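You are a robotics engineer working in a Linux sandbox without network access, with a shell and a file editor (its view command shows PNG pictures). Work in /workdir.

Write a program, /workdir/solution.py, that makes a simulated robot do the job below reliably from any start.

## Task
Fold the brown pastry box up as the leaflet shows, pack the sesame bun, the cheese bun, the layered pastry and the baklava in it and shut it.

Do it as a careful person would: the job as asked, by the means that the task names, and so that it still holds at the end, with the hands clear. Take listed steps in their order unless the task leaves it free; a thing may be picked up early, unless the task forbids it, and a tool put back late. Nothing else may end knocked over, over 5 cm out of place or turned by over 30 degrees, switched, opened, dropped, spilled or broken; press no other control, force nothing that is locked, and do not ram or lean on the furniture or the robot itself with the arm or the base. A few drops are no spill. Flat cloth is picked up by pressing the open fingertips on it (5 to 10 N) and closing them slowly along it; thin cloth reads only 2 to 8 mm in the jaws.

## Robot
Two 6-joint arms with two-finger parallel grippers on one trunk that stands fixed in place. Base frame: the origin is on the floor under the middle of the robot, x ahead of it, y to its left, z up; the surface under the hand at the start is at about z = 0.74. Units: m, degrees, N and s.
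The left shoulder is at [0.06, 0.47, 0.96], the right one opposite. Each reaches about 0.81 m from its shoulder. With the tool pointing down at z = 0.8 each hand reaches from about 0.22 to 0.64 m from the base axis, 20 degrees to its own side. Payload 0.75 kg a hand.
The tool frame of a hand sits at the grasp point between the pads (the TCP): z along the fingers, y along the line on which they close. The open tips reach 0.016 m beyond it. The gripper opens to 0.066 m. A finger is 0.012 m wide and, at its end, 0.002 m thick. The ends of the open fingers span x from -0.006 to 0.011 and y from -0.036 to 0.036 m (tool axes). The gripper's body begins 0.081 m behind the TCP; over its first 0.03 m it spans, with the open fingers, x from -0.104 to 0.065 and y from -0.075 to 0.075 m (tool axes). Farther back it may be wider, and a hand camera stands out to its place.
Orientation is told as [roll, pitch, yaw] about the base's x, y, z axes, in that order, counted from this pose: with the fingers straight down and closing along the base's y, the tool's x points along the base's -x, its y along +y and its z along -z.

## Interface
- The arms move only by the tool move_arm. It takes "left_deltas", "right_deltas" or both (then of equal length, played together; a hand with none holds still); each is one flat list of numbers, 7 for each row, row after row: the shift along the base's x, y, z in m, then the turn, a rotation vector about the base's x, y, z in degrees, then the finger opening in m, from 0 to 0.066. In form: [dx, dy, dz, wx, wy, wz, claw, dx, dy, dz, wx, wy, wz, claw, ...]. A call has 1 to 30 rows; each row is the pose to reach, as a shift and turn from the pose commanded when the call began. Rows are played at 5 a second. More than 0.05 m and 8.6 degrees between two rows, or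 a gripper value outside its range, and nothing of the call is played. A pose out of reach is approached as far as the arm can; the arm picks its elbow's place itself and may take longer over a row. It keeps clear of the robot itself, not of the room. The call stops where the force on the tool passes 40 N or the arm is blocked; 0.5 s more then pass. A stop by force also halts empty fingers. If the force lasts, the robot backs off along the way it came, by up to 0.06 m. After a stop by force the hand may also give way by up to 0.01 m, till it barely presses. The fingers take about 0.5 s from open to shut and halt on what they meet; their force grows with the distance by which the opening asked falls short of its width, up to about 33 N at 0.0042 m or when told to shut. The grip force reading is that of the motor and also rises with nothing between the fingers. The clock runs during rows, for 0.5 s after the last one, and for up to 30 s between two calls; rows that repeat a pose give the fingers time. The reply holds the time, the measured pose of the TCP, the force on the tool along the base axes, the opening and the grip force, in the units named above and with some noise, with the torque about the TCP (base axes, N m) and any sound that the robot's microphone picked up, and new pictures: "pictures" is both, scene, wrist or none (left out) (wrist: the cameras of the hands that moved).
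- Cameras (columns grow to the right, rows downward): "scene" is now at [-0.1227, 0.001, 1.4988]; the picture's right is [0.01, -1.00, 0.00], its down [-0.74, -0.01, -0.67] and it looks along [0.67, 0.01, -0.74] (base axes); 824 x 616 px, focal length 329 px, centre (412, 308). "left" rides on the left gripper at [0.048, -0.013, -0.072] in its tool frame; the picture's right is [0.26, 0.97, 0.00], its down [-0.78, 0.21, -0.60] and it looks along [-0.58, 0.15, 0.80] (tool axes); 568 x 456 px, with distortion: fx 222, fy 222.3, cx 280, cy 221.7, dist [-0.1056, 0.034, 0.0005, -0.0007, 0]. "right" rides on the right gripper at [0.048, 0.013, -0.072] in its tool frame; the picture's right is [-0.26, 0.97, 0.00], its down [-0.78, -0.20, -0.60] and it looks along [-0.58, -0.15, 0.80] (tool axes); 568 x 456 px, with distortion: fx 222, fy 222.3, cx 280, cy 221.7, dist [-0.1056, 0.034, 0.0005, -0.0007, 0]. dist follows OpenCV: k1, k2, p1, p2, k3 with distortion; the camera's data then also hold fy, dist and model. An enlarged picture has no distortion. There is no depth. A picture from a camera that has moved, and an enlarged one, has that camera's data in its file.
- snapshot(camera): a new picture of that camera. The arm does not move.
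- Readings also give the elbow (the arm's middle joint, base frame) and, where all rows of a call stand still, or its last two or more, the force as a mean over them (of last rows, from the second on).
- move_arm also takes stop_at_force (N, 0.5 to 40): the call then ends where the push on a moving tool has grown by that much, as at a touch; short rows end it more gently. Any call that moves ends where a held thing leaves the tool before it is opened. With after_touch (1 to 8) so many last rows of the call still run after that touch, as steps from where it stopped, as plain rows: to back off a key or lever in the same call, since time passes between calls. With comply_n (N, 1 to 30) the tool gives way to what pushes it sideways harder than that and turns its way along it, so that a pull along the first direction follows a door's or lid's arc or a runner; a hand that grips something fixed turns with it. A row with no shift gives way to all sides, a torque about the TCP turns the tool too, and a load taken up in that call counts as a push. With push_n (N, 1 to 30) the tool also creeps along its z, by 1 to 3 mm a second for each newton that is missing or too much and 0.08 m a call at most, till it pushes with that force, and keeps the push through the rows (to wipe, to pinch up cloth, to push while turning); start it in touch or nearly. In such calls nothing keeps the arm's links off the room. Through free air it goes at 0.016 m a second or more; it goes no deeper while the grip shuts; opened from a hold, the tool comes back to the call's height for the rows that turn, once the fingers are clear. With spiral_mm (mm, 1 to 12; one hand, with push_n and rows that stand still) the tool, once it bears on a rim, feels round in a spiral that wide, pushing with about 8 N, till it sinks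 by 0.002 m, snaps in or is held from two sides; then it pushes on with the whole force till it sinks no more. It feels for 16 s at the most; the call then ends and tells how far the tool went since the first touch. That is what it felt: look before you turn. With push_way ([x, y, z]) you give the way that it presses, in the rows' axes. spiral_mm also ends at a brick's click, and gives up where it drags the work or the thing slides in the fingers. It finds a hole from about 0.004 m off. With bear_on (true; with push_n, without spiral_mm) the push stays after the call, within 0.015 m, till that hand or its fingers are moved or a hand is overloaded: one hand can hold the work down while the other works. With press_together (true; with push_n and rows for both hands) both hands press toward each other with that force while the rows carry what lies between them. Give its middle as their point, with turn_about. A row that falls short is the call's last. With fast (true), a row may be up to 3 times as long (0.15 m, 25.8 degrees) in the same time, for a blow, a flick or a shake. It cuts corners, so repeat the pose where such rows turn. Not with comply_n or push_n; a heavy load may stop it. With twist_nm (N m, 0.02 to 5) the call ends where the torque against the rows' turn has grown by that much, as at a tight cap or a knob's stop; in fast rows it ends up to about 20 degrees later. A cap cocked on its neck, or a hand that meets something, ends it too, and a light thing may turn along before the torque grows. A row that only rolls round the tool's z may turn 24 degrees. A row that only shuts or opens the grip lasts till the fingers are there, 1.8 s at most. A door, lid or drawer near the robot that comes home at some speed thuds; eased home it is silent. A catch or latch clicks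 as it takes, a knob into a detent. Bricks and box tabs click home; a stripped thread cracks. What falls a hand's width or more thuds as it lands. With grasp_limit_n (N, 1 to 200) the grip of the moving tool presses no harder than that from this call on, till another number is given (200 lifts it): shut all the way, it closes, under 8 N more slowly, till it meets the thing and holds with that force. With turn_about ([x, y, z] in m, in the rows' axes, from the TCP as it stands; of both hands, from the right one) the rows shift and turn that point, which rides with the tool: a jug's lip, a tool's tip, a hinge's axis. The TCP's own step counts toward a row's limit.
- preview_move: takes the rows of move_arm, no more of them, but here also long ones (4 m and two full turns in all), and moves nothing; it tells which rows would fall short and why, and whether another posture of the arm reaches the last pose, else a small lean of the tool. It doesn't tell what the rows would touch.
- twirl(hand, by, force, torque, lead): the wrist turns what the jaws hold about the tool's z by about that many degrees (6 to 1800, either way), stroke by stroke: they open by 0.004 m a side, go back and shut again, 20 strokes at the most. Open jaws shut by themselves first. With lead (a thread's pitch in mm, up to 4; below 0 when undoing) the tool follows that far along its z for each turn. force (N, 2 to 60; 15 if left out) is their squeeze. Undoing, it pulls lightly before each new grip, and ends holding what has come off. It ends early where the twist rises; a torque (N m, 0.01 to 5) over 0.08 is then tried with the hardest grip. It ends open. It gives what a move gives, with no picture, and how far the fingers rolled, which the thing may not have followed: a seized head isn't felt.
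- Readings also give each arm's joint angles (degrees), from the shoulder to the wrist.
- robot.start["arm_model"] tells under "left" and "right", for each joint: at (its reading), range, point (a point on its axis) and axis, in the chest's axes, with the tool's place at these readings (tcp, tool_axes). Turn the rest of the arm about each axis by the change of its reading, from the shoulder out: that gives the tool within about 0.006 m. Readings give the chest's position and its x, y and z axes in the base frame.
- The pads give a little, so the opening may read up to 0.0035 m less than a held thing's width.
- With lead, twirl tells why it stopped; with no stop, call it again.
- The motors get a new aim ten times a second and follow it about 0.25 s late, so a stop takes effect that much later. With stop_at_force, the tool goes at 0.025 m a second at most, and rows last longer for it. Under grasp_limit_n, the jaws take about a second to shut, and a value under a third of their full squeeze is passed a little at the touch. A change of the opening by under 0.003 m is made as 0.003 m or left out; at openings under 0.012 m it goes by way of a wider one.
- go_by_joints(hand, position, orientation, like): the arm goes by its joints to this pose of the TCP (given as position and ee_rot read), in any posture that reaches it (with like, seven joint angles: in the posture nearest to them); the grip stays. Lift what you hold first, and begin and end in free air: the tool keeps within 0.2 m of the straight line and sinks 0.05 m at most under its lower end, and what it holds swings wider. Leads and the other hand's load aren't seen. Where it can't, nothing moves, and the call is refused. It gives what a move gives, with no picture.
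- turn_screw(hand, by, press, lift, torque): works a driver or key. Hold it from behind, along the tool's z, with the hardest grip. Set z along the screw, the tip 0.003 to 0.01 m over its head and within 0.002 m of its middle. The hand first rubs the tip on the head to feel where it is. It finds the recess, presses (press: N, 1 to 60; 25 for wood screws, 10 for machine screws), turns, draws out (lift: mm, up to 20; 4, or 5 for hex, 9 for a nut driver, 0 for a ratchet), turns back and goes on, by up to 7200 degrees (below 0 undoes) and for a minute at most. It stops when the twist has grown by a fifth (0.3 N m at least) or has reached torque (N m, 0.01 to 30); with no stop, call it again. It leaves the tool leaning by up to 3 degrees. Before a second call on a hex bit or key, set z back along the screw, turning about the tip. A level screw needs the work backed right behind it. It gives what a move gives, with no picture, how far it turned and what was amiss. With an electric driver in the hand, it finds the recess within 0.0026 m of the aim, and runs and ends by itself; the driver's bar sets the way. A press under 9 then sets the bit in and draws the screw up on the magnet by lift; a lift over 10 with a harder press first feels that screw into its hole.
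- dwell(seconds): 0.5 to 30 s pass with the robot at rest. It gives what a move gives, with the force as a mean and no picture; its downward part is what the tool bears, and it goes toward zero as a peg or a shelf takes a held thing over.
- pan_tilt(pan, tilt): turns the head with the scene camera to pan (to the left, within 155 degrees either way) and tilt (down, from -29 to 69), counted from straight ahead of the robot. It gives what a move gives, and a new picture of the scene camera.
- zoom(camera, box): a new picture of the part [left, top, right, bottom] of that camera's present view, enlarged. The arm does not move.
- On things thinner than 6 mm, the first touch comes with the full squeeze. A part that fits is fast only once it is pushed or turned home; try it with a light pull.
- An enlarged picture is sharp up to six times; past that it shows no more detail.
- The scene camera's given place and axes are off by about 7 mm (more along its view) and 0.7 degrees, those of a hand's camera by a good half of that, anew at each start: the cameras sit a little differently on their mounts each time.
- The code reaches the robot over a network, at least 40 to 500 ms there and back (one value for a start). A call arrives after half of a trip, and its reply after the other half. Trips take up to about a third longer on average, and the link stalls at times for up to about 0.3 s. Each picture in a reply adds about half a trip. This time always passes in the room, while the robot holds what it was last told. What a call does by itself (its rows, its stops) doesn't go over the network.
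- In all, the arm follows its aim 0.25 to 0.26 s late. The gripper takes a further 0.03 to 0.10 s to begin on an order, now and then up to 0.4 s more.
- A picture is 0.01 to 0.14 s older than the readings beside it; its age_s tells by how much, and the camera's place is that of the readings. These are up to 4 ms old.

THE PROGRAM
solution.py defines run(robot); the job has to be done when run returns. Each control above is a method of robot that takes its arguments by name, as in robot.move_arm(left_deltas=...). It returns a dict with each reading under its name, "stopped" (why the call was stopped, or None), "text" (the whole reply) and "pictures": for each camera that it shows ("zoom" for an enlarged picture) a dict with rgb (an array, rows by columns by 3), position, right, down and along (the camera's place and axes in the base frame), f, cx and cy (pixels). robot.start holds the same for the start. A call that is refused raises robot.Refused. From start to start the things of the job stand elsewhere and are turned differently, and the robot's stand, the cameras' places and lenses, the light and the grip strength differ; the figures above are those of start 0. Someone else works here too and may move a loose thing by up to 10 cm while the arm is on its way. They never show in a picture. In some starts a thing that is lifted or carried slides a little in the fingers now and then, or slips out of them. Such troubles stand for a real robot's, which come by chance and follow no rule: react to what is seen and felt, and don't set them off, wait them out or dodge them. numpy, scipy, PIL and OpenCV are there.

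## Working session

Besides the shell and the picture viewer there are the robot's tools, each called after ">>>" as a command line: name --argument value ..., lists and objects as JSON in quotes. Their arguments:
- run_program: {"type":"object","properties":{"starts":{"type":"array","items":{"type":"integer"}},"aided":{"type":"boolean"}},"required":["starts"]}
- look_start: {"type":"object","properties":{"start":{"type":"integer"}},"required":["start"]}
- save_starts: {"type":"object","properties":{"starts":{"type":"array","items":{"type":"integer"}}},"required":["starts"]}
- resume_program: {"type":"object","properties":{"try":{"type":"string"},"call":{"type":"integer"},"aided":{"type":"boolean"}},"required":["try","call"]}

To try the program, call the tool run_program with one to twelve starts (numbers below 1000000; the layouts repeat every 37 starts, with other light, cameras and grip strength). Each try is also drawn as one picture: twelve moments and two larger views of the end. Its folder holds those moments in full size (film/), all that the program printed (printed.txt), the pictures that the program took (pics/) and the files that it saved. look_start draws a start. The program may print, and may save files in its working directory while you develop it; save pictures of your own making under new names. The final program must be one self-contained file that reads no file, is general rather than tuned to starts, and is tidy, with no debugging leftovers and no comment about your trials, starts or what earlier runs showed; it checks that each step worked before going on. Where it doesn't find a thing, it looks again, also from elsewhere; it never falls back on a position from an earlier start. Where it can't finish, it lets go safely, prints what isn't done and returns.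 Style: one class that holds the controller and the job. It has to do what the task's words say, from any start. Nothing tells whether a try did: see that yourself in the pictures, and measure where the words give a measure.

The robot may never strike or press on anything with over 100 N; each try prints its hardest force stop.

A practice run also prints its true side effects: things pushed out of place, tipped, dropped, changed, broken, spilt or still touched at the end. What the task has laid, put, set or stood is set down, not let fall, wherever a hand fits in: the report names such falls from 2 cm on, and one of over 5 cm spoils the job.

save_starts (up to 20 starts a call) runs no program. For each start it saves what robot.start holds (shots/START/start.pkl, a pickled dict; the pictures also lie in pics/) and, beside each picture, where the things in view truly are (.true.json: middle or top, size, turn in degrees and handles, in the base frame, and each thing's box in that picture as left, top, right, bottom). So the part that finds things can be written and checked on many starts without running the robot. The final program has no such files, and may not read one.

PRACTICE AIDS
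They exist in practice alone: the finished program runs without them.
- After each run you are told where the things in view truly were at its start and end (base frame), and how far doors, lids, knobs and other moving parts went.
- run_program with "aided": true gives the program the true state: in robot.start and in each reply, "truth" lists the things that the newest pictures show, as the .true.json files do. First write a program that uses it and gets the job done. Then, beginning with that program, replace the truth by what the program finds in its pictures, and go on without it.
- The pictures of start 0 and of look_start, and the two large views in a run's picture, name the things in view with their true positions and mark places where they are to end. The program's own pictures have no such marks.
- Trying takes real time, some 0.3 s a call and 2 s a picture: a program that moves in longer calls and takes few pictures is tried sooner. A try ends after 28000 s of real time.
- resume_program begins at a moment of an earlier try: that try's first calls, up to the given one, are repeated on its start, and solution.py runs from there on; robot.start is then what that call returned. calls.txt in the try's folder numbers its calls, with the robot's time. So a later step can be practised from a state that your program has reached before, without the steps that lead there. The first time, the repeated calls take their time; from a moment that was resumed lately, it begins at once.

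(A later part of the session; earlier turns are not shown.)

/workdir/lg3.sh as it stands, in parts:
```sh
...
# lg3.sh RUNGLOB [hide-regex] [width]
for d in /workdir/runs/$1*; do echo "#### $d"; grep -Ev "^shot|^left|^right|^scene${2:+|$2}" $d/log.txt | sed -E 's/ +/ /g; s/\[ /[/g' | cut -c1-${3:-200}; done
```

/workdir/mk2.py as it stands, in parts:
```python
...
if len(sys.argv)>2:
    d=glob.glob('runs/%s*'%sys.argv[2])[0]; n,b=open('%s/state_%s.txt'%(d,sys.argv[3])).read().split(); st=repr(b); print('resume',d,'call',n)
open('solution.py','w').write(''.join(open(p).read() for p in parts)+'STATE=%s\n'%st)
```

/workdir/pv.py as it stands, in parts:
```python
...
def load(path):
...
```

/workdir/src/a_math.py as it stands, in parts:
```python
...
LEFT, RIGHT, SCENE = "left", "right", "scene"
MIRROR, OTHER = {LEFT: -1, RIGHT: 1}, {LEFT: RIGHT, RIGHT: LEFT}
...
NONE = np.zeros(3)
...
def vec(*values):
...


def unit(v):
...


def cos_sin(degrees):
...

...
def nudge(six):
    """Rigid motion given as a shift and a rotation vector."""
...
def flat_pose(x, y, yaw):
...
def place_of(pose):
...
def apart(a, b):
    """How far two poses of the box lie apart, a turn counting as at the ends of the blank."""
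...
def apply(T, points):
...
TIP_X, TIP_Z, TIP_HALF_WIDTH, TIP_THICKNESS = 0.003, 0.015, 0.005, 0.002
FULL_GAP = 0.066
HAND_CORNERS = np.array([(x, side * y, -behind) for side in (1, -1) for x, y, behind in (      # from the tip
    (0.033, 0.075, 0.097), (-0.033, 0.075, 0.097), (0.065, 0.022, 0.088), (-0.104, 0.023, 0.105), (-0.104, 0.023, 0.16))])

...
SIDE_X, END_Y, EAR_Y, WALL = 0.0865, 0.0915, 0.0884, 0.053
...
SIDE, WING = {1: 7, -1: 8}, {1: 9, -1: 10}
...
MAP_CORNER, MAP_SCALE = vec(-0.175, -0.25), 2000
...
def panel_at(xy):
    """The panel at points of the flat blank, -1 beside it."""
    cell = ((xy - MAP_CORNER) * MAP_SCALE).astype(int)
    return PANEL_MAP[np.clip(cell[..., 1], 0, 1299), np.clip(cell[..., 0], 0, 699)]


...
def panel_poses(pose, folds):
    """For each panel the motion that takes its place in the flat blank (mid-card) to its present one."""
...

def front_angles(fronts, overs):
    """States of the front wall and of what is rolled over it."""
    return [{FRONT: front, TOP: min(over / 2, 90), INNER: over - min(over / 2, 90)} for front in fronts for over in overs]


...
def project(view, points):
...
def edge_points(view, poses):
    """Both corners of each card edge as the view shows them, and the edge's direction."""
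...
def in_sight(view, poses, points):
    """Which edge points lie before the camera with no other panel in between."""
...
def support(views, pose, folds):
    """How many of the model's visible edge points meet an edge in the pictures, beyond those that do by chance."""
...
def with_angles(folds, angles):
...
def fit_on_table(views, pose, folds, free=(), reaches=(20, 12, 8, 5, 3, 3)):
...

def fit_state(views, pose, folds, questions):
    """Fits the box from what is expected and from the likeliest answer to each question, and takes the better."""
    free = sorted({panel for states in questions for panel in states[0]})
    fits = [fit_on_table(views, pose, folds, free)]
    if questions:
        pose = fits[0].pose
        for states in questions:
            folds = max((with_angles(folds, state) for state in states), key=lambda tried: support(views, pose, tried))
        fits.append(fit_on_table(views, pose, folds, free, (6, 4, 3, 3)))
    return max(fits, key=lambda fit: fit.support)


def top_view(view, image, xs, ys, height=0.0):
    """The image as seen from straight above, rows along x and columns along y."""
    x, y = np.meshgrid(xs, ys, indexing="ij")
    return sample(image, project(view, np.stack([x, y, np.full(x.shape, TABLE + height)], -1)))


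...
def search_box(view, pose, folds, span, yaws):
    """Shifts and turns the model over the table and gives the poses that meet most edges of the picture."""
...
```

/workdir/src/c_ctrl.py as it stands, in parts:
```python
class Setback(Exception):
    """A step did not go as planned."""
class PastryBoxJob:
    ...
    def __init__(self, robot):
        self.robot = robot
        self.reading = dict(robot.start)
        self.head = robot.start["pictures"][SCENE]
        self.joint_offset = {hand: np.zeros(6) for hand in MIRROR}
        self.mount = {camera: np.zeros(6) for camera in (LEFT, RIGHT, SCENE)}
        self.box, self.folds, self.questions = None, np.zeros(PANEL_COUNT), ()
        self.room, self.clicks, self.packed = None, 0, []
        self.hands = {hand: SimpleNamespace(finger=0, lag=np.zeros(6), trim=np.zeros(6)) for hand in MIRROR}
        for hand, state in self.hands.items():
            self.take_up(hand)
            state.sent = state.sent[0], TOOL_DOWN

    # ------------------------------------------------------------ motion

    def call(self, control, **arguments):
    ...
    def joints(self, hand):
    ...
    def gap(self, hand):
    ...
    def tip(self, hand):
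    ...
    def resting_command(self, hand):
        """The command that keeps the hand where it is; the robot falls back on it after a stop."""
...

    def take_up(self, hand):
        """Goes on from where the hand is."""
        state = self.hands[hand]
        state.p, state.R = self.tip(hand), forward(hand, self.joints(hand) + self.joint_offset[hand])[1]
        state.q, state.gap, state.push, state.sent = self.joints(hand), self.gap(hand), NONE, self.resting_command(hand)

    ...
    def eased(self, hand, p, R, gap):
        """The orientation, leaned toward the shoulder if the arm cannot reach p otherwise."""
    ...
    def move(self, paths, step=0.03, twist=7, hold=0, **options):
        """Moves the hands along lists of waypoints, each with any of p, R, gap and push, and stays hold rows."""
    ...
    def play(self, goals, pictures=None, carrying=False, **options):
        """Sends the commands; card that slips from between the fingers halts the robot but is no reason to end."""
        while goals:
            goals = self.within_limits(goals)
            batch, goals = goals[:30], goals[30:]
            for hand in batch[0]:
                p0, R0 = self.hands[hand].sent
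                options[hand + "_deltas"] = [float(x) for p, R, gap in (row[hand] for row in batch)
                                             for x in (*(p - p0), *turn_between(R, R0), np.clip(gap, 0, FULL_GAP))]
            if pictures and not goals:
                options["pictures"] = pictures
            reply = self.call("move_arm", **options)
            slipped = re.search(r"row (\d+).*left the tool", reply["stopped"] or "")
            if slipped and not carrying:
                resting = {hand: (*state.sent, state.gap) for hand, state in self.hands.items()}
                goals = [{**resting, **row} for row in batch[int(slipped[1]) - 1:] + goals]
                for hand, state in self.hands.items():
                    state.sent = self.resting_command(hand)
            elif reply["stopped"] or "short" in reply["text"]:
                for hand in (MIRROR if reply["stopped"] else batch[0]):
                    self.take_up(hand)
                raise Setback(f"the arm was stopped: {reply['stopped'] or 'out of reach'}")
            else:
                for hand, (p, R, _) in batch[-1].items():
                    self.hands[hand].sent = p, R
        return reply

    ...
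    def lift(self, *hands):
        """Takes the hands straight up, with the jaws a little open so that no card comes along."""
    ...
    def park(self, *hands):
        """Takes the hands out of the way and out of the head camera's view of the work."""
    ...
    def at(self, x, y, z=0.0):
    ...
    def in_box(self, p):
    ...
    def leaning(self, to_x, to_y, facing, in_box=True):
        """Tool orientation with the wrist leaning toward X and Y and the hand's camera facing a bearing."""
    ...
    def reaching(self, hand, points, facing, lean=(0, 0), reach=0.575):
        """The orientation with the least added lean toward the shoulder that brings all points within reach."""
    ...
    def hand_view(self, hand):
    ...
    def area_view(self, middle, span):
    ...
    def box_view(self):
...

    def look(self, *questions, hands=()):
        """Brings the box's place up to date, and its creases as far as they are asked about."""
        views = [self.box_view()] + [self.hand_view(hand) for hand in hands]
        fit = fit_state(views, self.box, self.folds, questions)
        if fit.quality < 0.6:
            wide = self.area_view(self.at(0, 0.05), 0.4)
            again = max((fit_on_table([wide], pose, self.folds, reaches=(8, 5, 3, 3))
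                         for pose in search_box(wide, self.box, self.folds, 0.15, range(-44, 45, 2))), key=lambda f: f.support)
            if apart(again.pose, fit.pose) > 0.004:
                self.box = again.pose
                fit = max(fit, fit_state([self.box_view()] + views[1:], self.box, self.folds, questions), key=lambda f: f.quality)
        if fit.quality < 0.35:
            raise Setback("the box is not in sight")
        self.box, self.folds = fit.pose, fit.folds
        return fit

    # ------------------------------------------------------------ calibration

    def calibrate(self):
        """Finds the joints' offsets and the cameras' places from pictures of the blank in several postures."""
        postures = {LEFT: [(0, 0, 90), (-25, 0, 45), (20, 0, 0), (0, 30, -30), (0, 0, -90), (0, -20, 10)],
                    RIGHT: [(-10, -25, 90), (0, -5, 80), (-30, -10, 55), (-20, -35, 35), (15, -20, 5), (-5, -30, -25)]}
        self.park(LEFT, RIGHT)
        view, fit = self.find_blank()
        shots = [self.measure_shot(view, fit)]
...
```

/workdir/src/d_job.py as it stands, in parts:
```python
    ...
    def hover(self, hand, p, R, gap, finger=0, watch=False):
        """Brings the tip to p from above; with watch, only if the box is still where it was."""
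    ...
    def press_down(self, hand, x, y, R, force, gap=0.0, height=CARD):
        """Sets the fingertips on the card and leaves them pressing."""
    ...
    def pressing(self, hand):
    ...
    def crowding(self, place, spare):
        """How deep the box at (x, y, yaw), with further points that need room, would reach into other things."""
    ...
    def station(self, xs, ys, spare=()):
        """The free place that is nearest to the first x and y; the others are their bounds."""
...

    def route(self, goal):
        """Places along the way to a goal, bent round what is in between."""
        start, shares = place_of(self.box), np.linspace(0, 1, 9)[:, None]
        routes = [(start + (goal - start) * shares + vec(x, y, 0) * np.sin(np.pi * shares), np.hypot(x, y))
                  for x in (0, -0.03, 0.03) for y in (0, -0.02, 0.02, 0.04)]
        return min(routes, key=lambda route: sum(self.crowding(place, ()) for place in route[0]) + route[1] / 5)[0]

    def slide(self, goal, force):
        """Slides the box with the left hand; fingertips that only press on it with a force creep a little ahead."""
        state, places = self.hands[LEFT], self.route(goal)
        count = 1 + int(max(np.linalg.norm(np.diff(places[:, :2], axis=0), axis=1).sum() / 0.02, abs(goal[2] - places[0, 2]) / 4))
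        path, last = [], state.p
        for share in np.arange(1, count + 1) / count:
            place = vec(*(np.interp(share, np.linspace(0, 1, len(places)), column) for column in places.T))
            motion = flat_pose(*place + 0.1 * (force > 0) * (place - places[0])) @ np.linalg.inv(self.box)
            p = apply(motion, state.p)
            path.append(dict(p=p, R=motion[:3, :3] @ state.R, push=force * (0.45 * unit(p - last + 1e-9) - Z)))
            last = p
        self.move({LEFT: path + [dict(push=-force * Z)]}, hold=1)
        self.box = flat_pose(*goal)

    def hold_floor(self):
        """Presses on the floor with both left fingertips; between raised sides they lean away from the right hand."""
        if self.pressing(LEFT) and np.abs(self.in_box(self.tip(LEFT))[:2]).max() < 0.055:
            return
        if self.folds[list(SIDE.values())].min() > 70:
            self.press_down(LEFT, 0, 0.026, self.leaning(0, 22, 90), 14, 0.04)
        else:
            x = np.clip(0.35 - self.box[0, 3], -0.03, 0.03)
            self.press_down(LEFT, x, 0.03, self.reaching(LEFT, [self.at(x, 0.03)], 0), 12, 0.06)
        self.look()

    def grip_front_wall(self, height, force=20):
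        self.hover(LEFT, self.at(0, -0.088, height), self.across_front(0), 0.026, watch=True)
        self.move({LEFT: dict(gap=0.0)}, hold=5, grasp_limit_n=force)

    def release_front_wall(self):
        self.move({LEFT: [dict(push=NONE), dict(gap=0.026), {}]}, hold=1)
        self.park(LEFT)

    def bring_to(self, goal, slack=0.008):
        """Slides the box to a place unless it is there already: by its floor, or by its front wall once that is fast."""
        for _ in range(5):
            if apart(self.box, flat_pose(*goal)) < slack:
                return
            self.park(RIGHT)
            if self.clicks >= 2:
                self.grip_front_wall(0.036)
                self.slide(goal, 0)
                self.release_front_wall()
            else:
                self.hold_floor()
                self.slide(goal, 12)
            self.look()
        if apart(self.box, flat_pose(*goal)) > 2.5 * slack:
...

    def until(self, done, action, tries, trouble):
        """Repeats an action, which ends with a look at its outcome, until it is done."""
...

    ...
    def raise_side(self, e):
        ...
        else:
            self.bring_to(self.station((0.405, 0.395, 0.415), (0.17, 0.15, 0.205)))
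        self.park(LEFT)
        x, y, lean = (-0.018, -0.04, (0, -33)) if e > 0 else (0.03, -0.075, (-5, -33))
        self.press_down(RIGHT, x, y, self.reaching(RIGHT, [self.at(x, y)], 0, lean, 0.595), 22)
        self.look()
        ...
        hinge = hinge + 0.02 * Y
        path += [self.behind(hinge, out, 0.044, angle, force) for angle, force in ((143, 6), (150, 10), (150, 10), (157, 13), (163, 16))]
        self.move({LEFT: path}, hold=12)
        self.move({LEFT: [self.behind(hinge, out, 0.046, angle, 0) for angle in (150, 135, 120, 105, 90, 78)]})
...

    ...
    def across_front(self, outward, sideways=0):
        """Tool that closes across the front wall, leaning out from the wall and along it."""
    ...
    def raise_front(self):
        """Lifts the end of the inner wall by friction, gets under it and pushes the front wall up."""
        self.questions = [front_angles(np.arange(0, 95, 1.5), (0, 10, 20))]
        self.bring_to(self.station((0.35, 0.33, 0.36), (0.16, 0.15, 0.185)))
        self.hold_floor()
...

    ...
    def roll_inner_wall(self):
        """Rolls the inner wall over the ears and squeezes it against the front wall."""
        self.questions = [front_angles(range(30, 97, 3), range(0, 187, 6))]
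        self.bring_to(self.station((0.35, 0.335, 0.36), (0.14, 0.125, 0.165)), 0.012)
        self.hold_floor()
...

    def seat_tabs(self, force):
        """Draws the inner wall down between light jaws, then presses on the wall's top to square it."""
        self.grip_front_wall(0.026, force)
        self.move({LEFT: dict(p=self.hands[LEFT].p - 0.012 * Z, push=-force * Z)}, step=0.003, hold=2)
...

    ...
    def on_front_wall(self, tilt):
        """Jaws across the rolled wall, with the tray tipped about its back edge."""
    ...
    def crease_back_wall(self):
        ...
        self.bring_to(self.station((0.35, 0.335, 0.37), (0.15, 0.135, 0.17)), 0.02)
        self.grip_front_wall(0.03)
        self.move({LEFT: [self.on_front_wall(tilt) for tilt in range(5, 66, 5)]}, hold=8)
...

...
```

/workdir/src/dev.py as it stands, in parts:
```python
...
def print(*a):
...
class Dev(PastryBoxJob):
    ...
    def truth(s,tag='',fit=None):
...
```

```bash
cd /workdir && python3 - <<'E'
p='src/d_job.py'; s=open(p).read()
a=s.index('    def route(self, goal):'); b=s.index('    def until(self')
s=s[:a]+'''    def route(self, goal):
        """Motions of the box step by step to a goal, on a way bent round what is in between."""
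        start = place_of(self.box)
        shares = np.linspace(0, 1, 3 + int(apart(self.box, flat_pose(*goal)) / 0.025))[1:, None]
        routes = [(start + (goal - start) * shares + vec(x, y, 0) * np.sin(np.pi * shares), np.hypot(x, y))
                  for x in (0, -0.03, 0.03) for y in (0, -0.02, 0.02, 0.04)]
        places = min(routes, key=lambda route: np.mean([self.crowding(place, ()) for place in route[0]]) + route[1] / 40)[0]
        return [flat_pose(*place) @ np.linalg.inv(self.box) for place in places]

    def dragging_spot(self, hand, goal):
        """Where and how a fingertip presses on the flat blank to drag it; None if the arm does not reach that far."""
        y = 0.18 if hand == LEFT else -0.168
        x = np.clip(0.36 - self.at(0, y)[0], -0.04, 0.055)
        ends = [self.at(x, y), apply(flat_pose(*goal), vec(x, y, 0))]
        try:
            return x, y, self.reaching(hand, ends, 45 if hand == LEFT else 20)
        except Setback:
            return None

    def drag(self, goal, force=9):
        """It takes both hands to turn the flat blank; the left one alone can only draw it nearer."""
        start = place_of(self.box)
        goal = start + (goal - start) * min(1, 0.11 / apart(self.box, flat_pose(*goal)))
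        spots = {hand: spot for hand in MIRROR for spot in [self.dragging_spot(hand, goal)] if spot}
        if len(spots) < 2:
            goal[2] = start[2]
        paths = {}
        for hand, spot in spots.items():
            self.press_down(hand, *spot, force)
        for hand in spots:
            first = self.hands[hand].p
            track = [first] + [first + CREEP * (apply(motion, first) - first) for motion in self.route(goal)]
            paths[hand] = [dict(p=b, push=force * (0.45 * unit(b - a) - Z)) for a, b in zip(track, track[1:])]
            paths[hand].append(dict(push=-force * Z))
        self.move(paths, step=0.04)
        self.box = flat_pose(*goal)
        self.lift(*spots)

    def grip_wall(self, p, R, force=20):
        self.hover(LEFT, p, R, 0.026, watch=True)
        self.move({LEFT: dict(gap=0.0)}, hold=5, grasp_limit_n=force)

    def release_wall(self):
        self.move({LEFT: [dict(push=NONE), dict(gap=0.026), {}]}, hold=1)
        self.park(LEFT)

    def lead(self, goal):
        """Slides the box by one of its standing sides."""
        self.park(RIGHT)
        e, state = -1 if self.folds[SIDE[-1]] > 75 and self.box[0, 3] > 0.44 else 1, self.hands[LEFT]
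        spot = self.at(e * (SIDE_X + 0.04 * cos_sin(self.folds[SIDE[e]])[0]), 0, 0.04)
        self.grip_wall(spot, self.eased(LEFT, spot, self.leaning(0, 0, 90), 0))
        self.move({LEFT: [dict(p=apply(motion, state.p), R=motion[:3, :3] @ state.R) for motion in self.route(goal)]},
                  step=0.015, twist=4, hold=2)
        self.box = flat_pose(*goal)
        self.release_wall()

    def bring_to(self, goal, slack=0.012):
        """Slides the box to a place unless it is there already."""
        for _ in range(7):
            if apart(self.box, flat_pose(*goal)) < slack:
                return
            if self.folds[SIDE[1]] > 75:
                self.lead(goal)
            else:
                self.drag(goal)
            self.look()
        if apart(self.box, flat_pose(*goal)) > 2 * slack:
            raise Setback("the box does not slide to where it is needed")

    def hold_floor(self):
        """Presses on the floor between the raised sides, with the left hand leaning away from the right one."""
        if not self.pressing(LEFT) or np.linalg.norm(self.in_box(self.tip(LEFT)) - vec(0, 0.026, 0)) > 0.011:
            self.press_down(LEFT, 0, 0.026, self.leaning(10, 22, 90), 18)
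            self.look()

'''+s[b:]
s=s.replace('''        self.hold_floor()
        self.move({LEFT: dict(push=-16 * Z)})
''','''        self.hold_floor()
''')
s=s.replace("self.grip_front_wall(0.026, force)","self.grip_wall(self.at(0, -0.088, 0.026), self.across_front(0), force)")
s=s.replace("self.grip_front_wall(0.03)","self.grip_wall(**self.on_front_wall(0))")
s=s.replace("release_front_wall","release_wall")
s=s.replace("self.station((0.405, 0.395, 0.415), (0.17, 0.15, 0.205)))","self.station((0.4, 0.395, 0.41), (0.165, 0.15, 0.205)), 0.007)")
s=s.replace("(0.03, -0.075, (-5, -33))","(0.018, -0.075, (-5, -32))").replace("(-0.018, -0.04, (0, -33))","(-0.018, -0.04, (0, -32))").replace("0, lean, 0.595), 22)","0, lean, 0.586), 22)")
s=s.replace("(157, 13), (163, 16))]\n        self.move({LEFT: path}, hold=12)","(157, 13), (163, 16))]\n        self.move({LEFT: path}, hold=22)")
s=s.replace("self.bring_to(self.station((0.35, 0.33, 0.36), (0.16, 0.15, 0.185)))","self.bring_to(self.station((0.35, 0.335, 0.36), (0.155, 0.15, 0.185)), 0.014)")
s=s.replace("self.bring_to(self.station((0.35, 0.335, 0.36), (0.14, 0.125, 0.165)), 0.012)","self.bring_to(self.station((0.35, 0.335, 0.36), (0.145, 0.125, 0.165)), 0.016)")
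s=s.replace("self.questions = [front_angles(np.arange(0, 95, 1.5), (0, 10, 20))]","self.questions = [front_angles(np.arange(0, 95, 1.5), ((0, 0), (5, 5), (10, 10)))]")
s=s.replace("self.questions = [front_angles(range(30, 97, 3), range(0, 187, 6))]","self.questions = [front_angles(range(39, 97, 3), [(top, inner) for top in (5, 30, 55, 75, 90) for inner in range(5, 110, 10)])]")
open(p,'w').write(s)

p='src/a_math.py'; s=open(p).read()
s=s.replace('''def front_angles(fronts, overs):
    """States of the front wall and of what is rolled over it."""
    return [{FRONT: front, TOP: min(over / 2, 90), INNER: over - min(over / 2, 90)} for front in fronts for over in overs]
''','''def front_angles(fronts, rolled):
    """States of the front wall and of the two creases that are rolled over it."""
    return [{FRONT: front, TOP: top, INNER: inner} for front in fronts for top, inner in rolled]
''')
s=s.replace("cell = ((xy - MAP_CORNER) * MAP_SCALE).astype(int)","cell = np.nan_to_num((xy - MAP_CORNER) * MAP_SCALE).astype(int)")
a=s.index('def fit_state('); b=s.index('def top_view(')
s=s[:a]+'''def creases_in(questions):
    return sorted({panel for states in questions for panel in states[0]})


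def sure_part(folds, questions):
    """The model without the panels that hang on the creases in question."""
    return with_angles(folds, dict.fromkeys(creases_in(questions), np.nan))


def fit_state(views, pose, folds, questions):
    """Fits the creases from what is expected and from the likeliest answer to each question, and takes the better."""
    likeliest = folds
    for states in questions:
        likeliest = max((with_angles(likeliest, state) for state in states), key=lambda tried: support(views, pose, tried))
    fits = [fit_on_table(views, pose, start, creases_in(questions), (8, 5, 3, 3)) for start in (folds, likeliest)]
    return max(fits, key=lambda fit: fit.support)


'''+s[b:]
s=s.replace("FULL_GAP = 0.066\n","FULL_GAP = 0.066\nCREEP = 1.2                                                         # way of a dragging fingertip per way of the card\n")
open(p,'w').write(s)

p='src/c_ctrl.py'; s=open(p).read()
a=s.index('    def look(self, *questions'); b=s.index('    # ------------------------------------------------------------ calibration')
s=s[:a]+'''    def look(self, *questions, hands=()):
        """Brings the box's place up to date, and its creases as far as they are asked about."""
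        sure = sure_part(self.folds, questions)
        views = [self.box_view()] + [self.hand_view(hand) for hand in hands]
        fit = fit_on_table(views, self.box, sure)
        if fit.quality < 0.7:
            wide = self.area_view(self.at(0, 0.05), 0.4)
            found = max((fit_on_table([wide], pose, sure, reaches=(8, 5, 3, 3))
                         for pose in search_box(wide, self.box, sure, 0.15, range(-44, 45, 2))), key=lambda fit: fit.support)
            if apart(found.pose, fit.pose) > 0.003:
                self.box = found.pose
                others = [self.box_view()] + views[1:]
                fit, views = max((fit, views), (fit_on_table(others, self.box, sure), others), key=lambda pair: pair[0].quality)
        if fit.quality < 0.4:
            raise Setback("the box is not in sight")
        if questions:
            fit = fit_state(views, fit.pose, self.folds, questions)
            self.folds = fit.folds
        self.box = fit.pose
        return fit

'''+s[b:]
s=s.replace('''            elif reply["stopped"] or "short" in reply["text"]:
                for hand in (MIRROR if reply["stopped"] else batch[0]):
                    self.take_up(hand)
                raise Setback(f"the arm was stopped: {reply['stopped'] or 'out of reach'}")
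            else:
                for hand, (p, R, _) in batch[-1].items():
                    self.hands[hand].sent = p, R
''','''            elif reply["stopped"]:
                for hand in MIRROR:
                    self.take_up(hand)
                raise Setback(f"the arm was stopped: {reply['stopped']}")
            else:
                for hand, (p, R, _) in batch[-1].items():
                    self.hands[hand].sent = p, R
                if max(map(float, re.findall(r"short by ([\\d.]+) m", reply["text"])), default=0) > 0.008:
                    for hand in batch[-1]:
                        self.take_up(hand, self.hands[hand].sent)
                    raise Setback("the arm fell short")
''')
s=s.replace('''    def take_up(self, hand):
        """Goes on from where the hand is."""''','''    def take_up(self, hand, sent=None):
        """Goes on from where the hand is."""''')
s=s.replace("state.q, state.gap, state.push, state.sent = self.joints(hand), self.gap(hand), NONE, self.resting_command(hand)","state.q, state.gap, state.push = self.joints(hand), self.gap(hand), NONE\n        state.sent = sent or self.resting_command(hand)")
s=s.replace('''            sent = state.sent
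            self.take_up(hand)
            state.sent = sent
''','''            self.take_up(hand, state.sent)
''')
open(p,'w').write(s)
E
cat > rp.py <<'E'
# dev: replay looks of a run offline.  R=Replay('071_start7'); R.view(call) ; R.truth(call)
from pv import *
import re,base64,zlib
SN=['B','fw','top','in','bw','lid','flap','S+','S-','W+','W-','E+f','E+b','E-f','E-b']
class Replay:
    def __init__(s,run):
        s.d=d=glob.glob('runs/%s*'%run)[0]; calls=[l.split() for l in open(d+'/calls.txt')]
        z=[int(c[0]) for c in calls if c[3]=='zoom']; pics=sorted(glob.glob(d+'/pics/*_zoom.png')); s.pic=dict(zip(z[-len(pics):],pics))
        st=sorted(glob.glob(d+'/state_s[1-9].txt'))[0]; s.state=pickle.loads(zlib.decompress(base64.b64decode(open(st).read().split()[1])))
        s.looks={}
        for l in open(d+'/log.txt'):
            m=re.match(r'\s+> (\S*) \[(\d+)\] true \[(.*?)\] (\S+)',l)
            if m:
                f=np.zeros(15); e=np.zeros(15)
                for k,a,b in re.findall(r' (\S+?)=([-\d.]+)\??(?:/([-\d]+))?',l): f[SN.index(k)]=float(a); e[SN.index(k)]=float(b or a)
                s.looks[int(m[2])]=(m[1],flat_pose(*eval(m[3])[:2],float(m[4])),f,e)
    def view(s,n):
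        v=load(s.pic[n]); v.pose=v.told@nudge(s.state['mount'][SCENE]); return v
def draw(v,pose,folds,col=(0,0,255)):
    im=v.rgb[...,::-1].copy(); P=panel_poses(pose,folds); a=edge_points(v,P)[0]; u=project(v,a[in_sight(v,P,a)])
    for x,y in u: cv2.circle(im,(int(x),int(y)),1,col,-1)
    return im
E
cat > t28.py <<'E'
from rp import *
import time
R=Replay('071_start7')
Q=[front_angles(range(39, 97, 3), [(top, inner) for top in (5, 30, 55, 75, 90) for inner in range(5, 110, 10)])]
ims=[]
for n in (239,256,283,304,322):
    _,pose,f,e=R.looks[n]; v=R.view(n); e=with_angles(e,{1:90,2:75,3:103}); t0=time.time()
    for off in ((0,0,0),(0,.008,2),(.02,-.02,4)):
        fit=fit_on_table([v],flat_pose(*place_of(pose)+off),sure_part(e,Q)); print(n,off,'q %.2f'%fit.quality,(place_of(fit.pose)-place_of(pose))*(1e3,1e3,1))
        if off[1]==0: good=fit
    t0=time.time(); fit=fit_state([v],good.pose,e,Q); print('   state q %.2f'%fit.quality,fit.folds[1:4],f[1:4],'%.1fs'%(time.time()-t0)); ims.append(draw(v,fit.pose,fit.folds))
cv2.imwrite('m.png',np.vstack([np.hstack(ims[:2]),np.hstack(ims[2:4])]))
E
python3 t28.py
```

```text
239 (0, 0, 0) q 0.83 [ 0.7 -0.9 -1.2]
239 (0, 0.008, 2) q 0.85 [ 0.7 -0.8 -1.1]
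239 (0.02, -0.02, 4) q 0.54 [  0.4 -13.6  -1.3]
   state q 0.89 [ 41.3  65.6 117.1] [47.9  5.1  5.6] 4.1s
256 (0, 0, 0) q 0.76 [ 1.1 -0.3 -0.1]
256 (0, 0.008, 2) q 0.49 [2.1 8.9 0.1]
256 (0.02, -0.02, 4) q 0.14 [ 21.6 -20.4   5.4]
   state q 0.92 [50.9 52.7 36.2] [51.6 56.  31.7] 4.7s
283 (0, 0, 0) q 0.64 [ 1.2 -1.1 -0.2]
283 (0, 0.008, 2) q 0.53 [1.9 5.7 0. ]
283 (0.02, -0.02, 4) q 0.11 [ 16.  -18.7   3.1]
   state q 0.76 [49.9 48.1 46. ] [51.8 56.6 31.7] 4.6s
304 (0, 0, 0) q 0.61 [ 0.2  3.4 -1. ]
304 (0, 0.008, 2) q 0.64 [ 0.4  8.7 -0.8]
304 (0.02, -0.02, 4) q 0.73 [-0.  -0.5 -1.1]
   state q 0.90 [52.1 40.8 47.5] [52.2 56.5 30.7] 4.2s
322 (0, 0, 0) q 0.74 [ 0.7 -0.3 -0.5]
322 (0, 0.008, 2) q 0.64 [ 1.3  6.  -0.1]
322 (0.02, -0.02, 4) q 0.75 [ 0.8 -0.3 -0.4]
   state q 0.92 [51.9 42.2 46.6] [52.2 56.5 30.7] 4.4s
```

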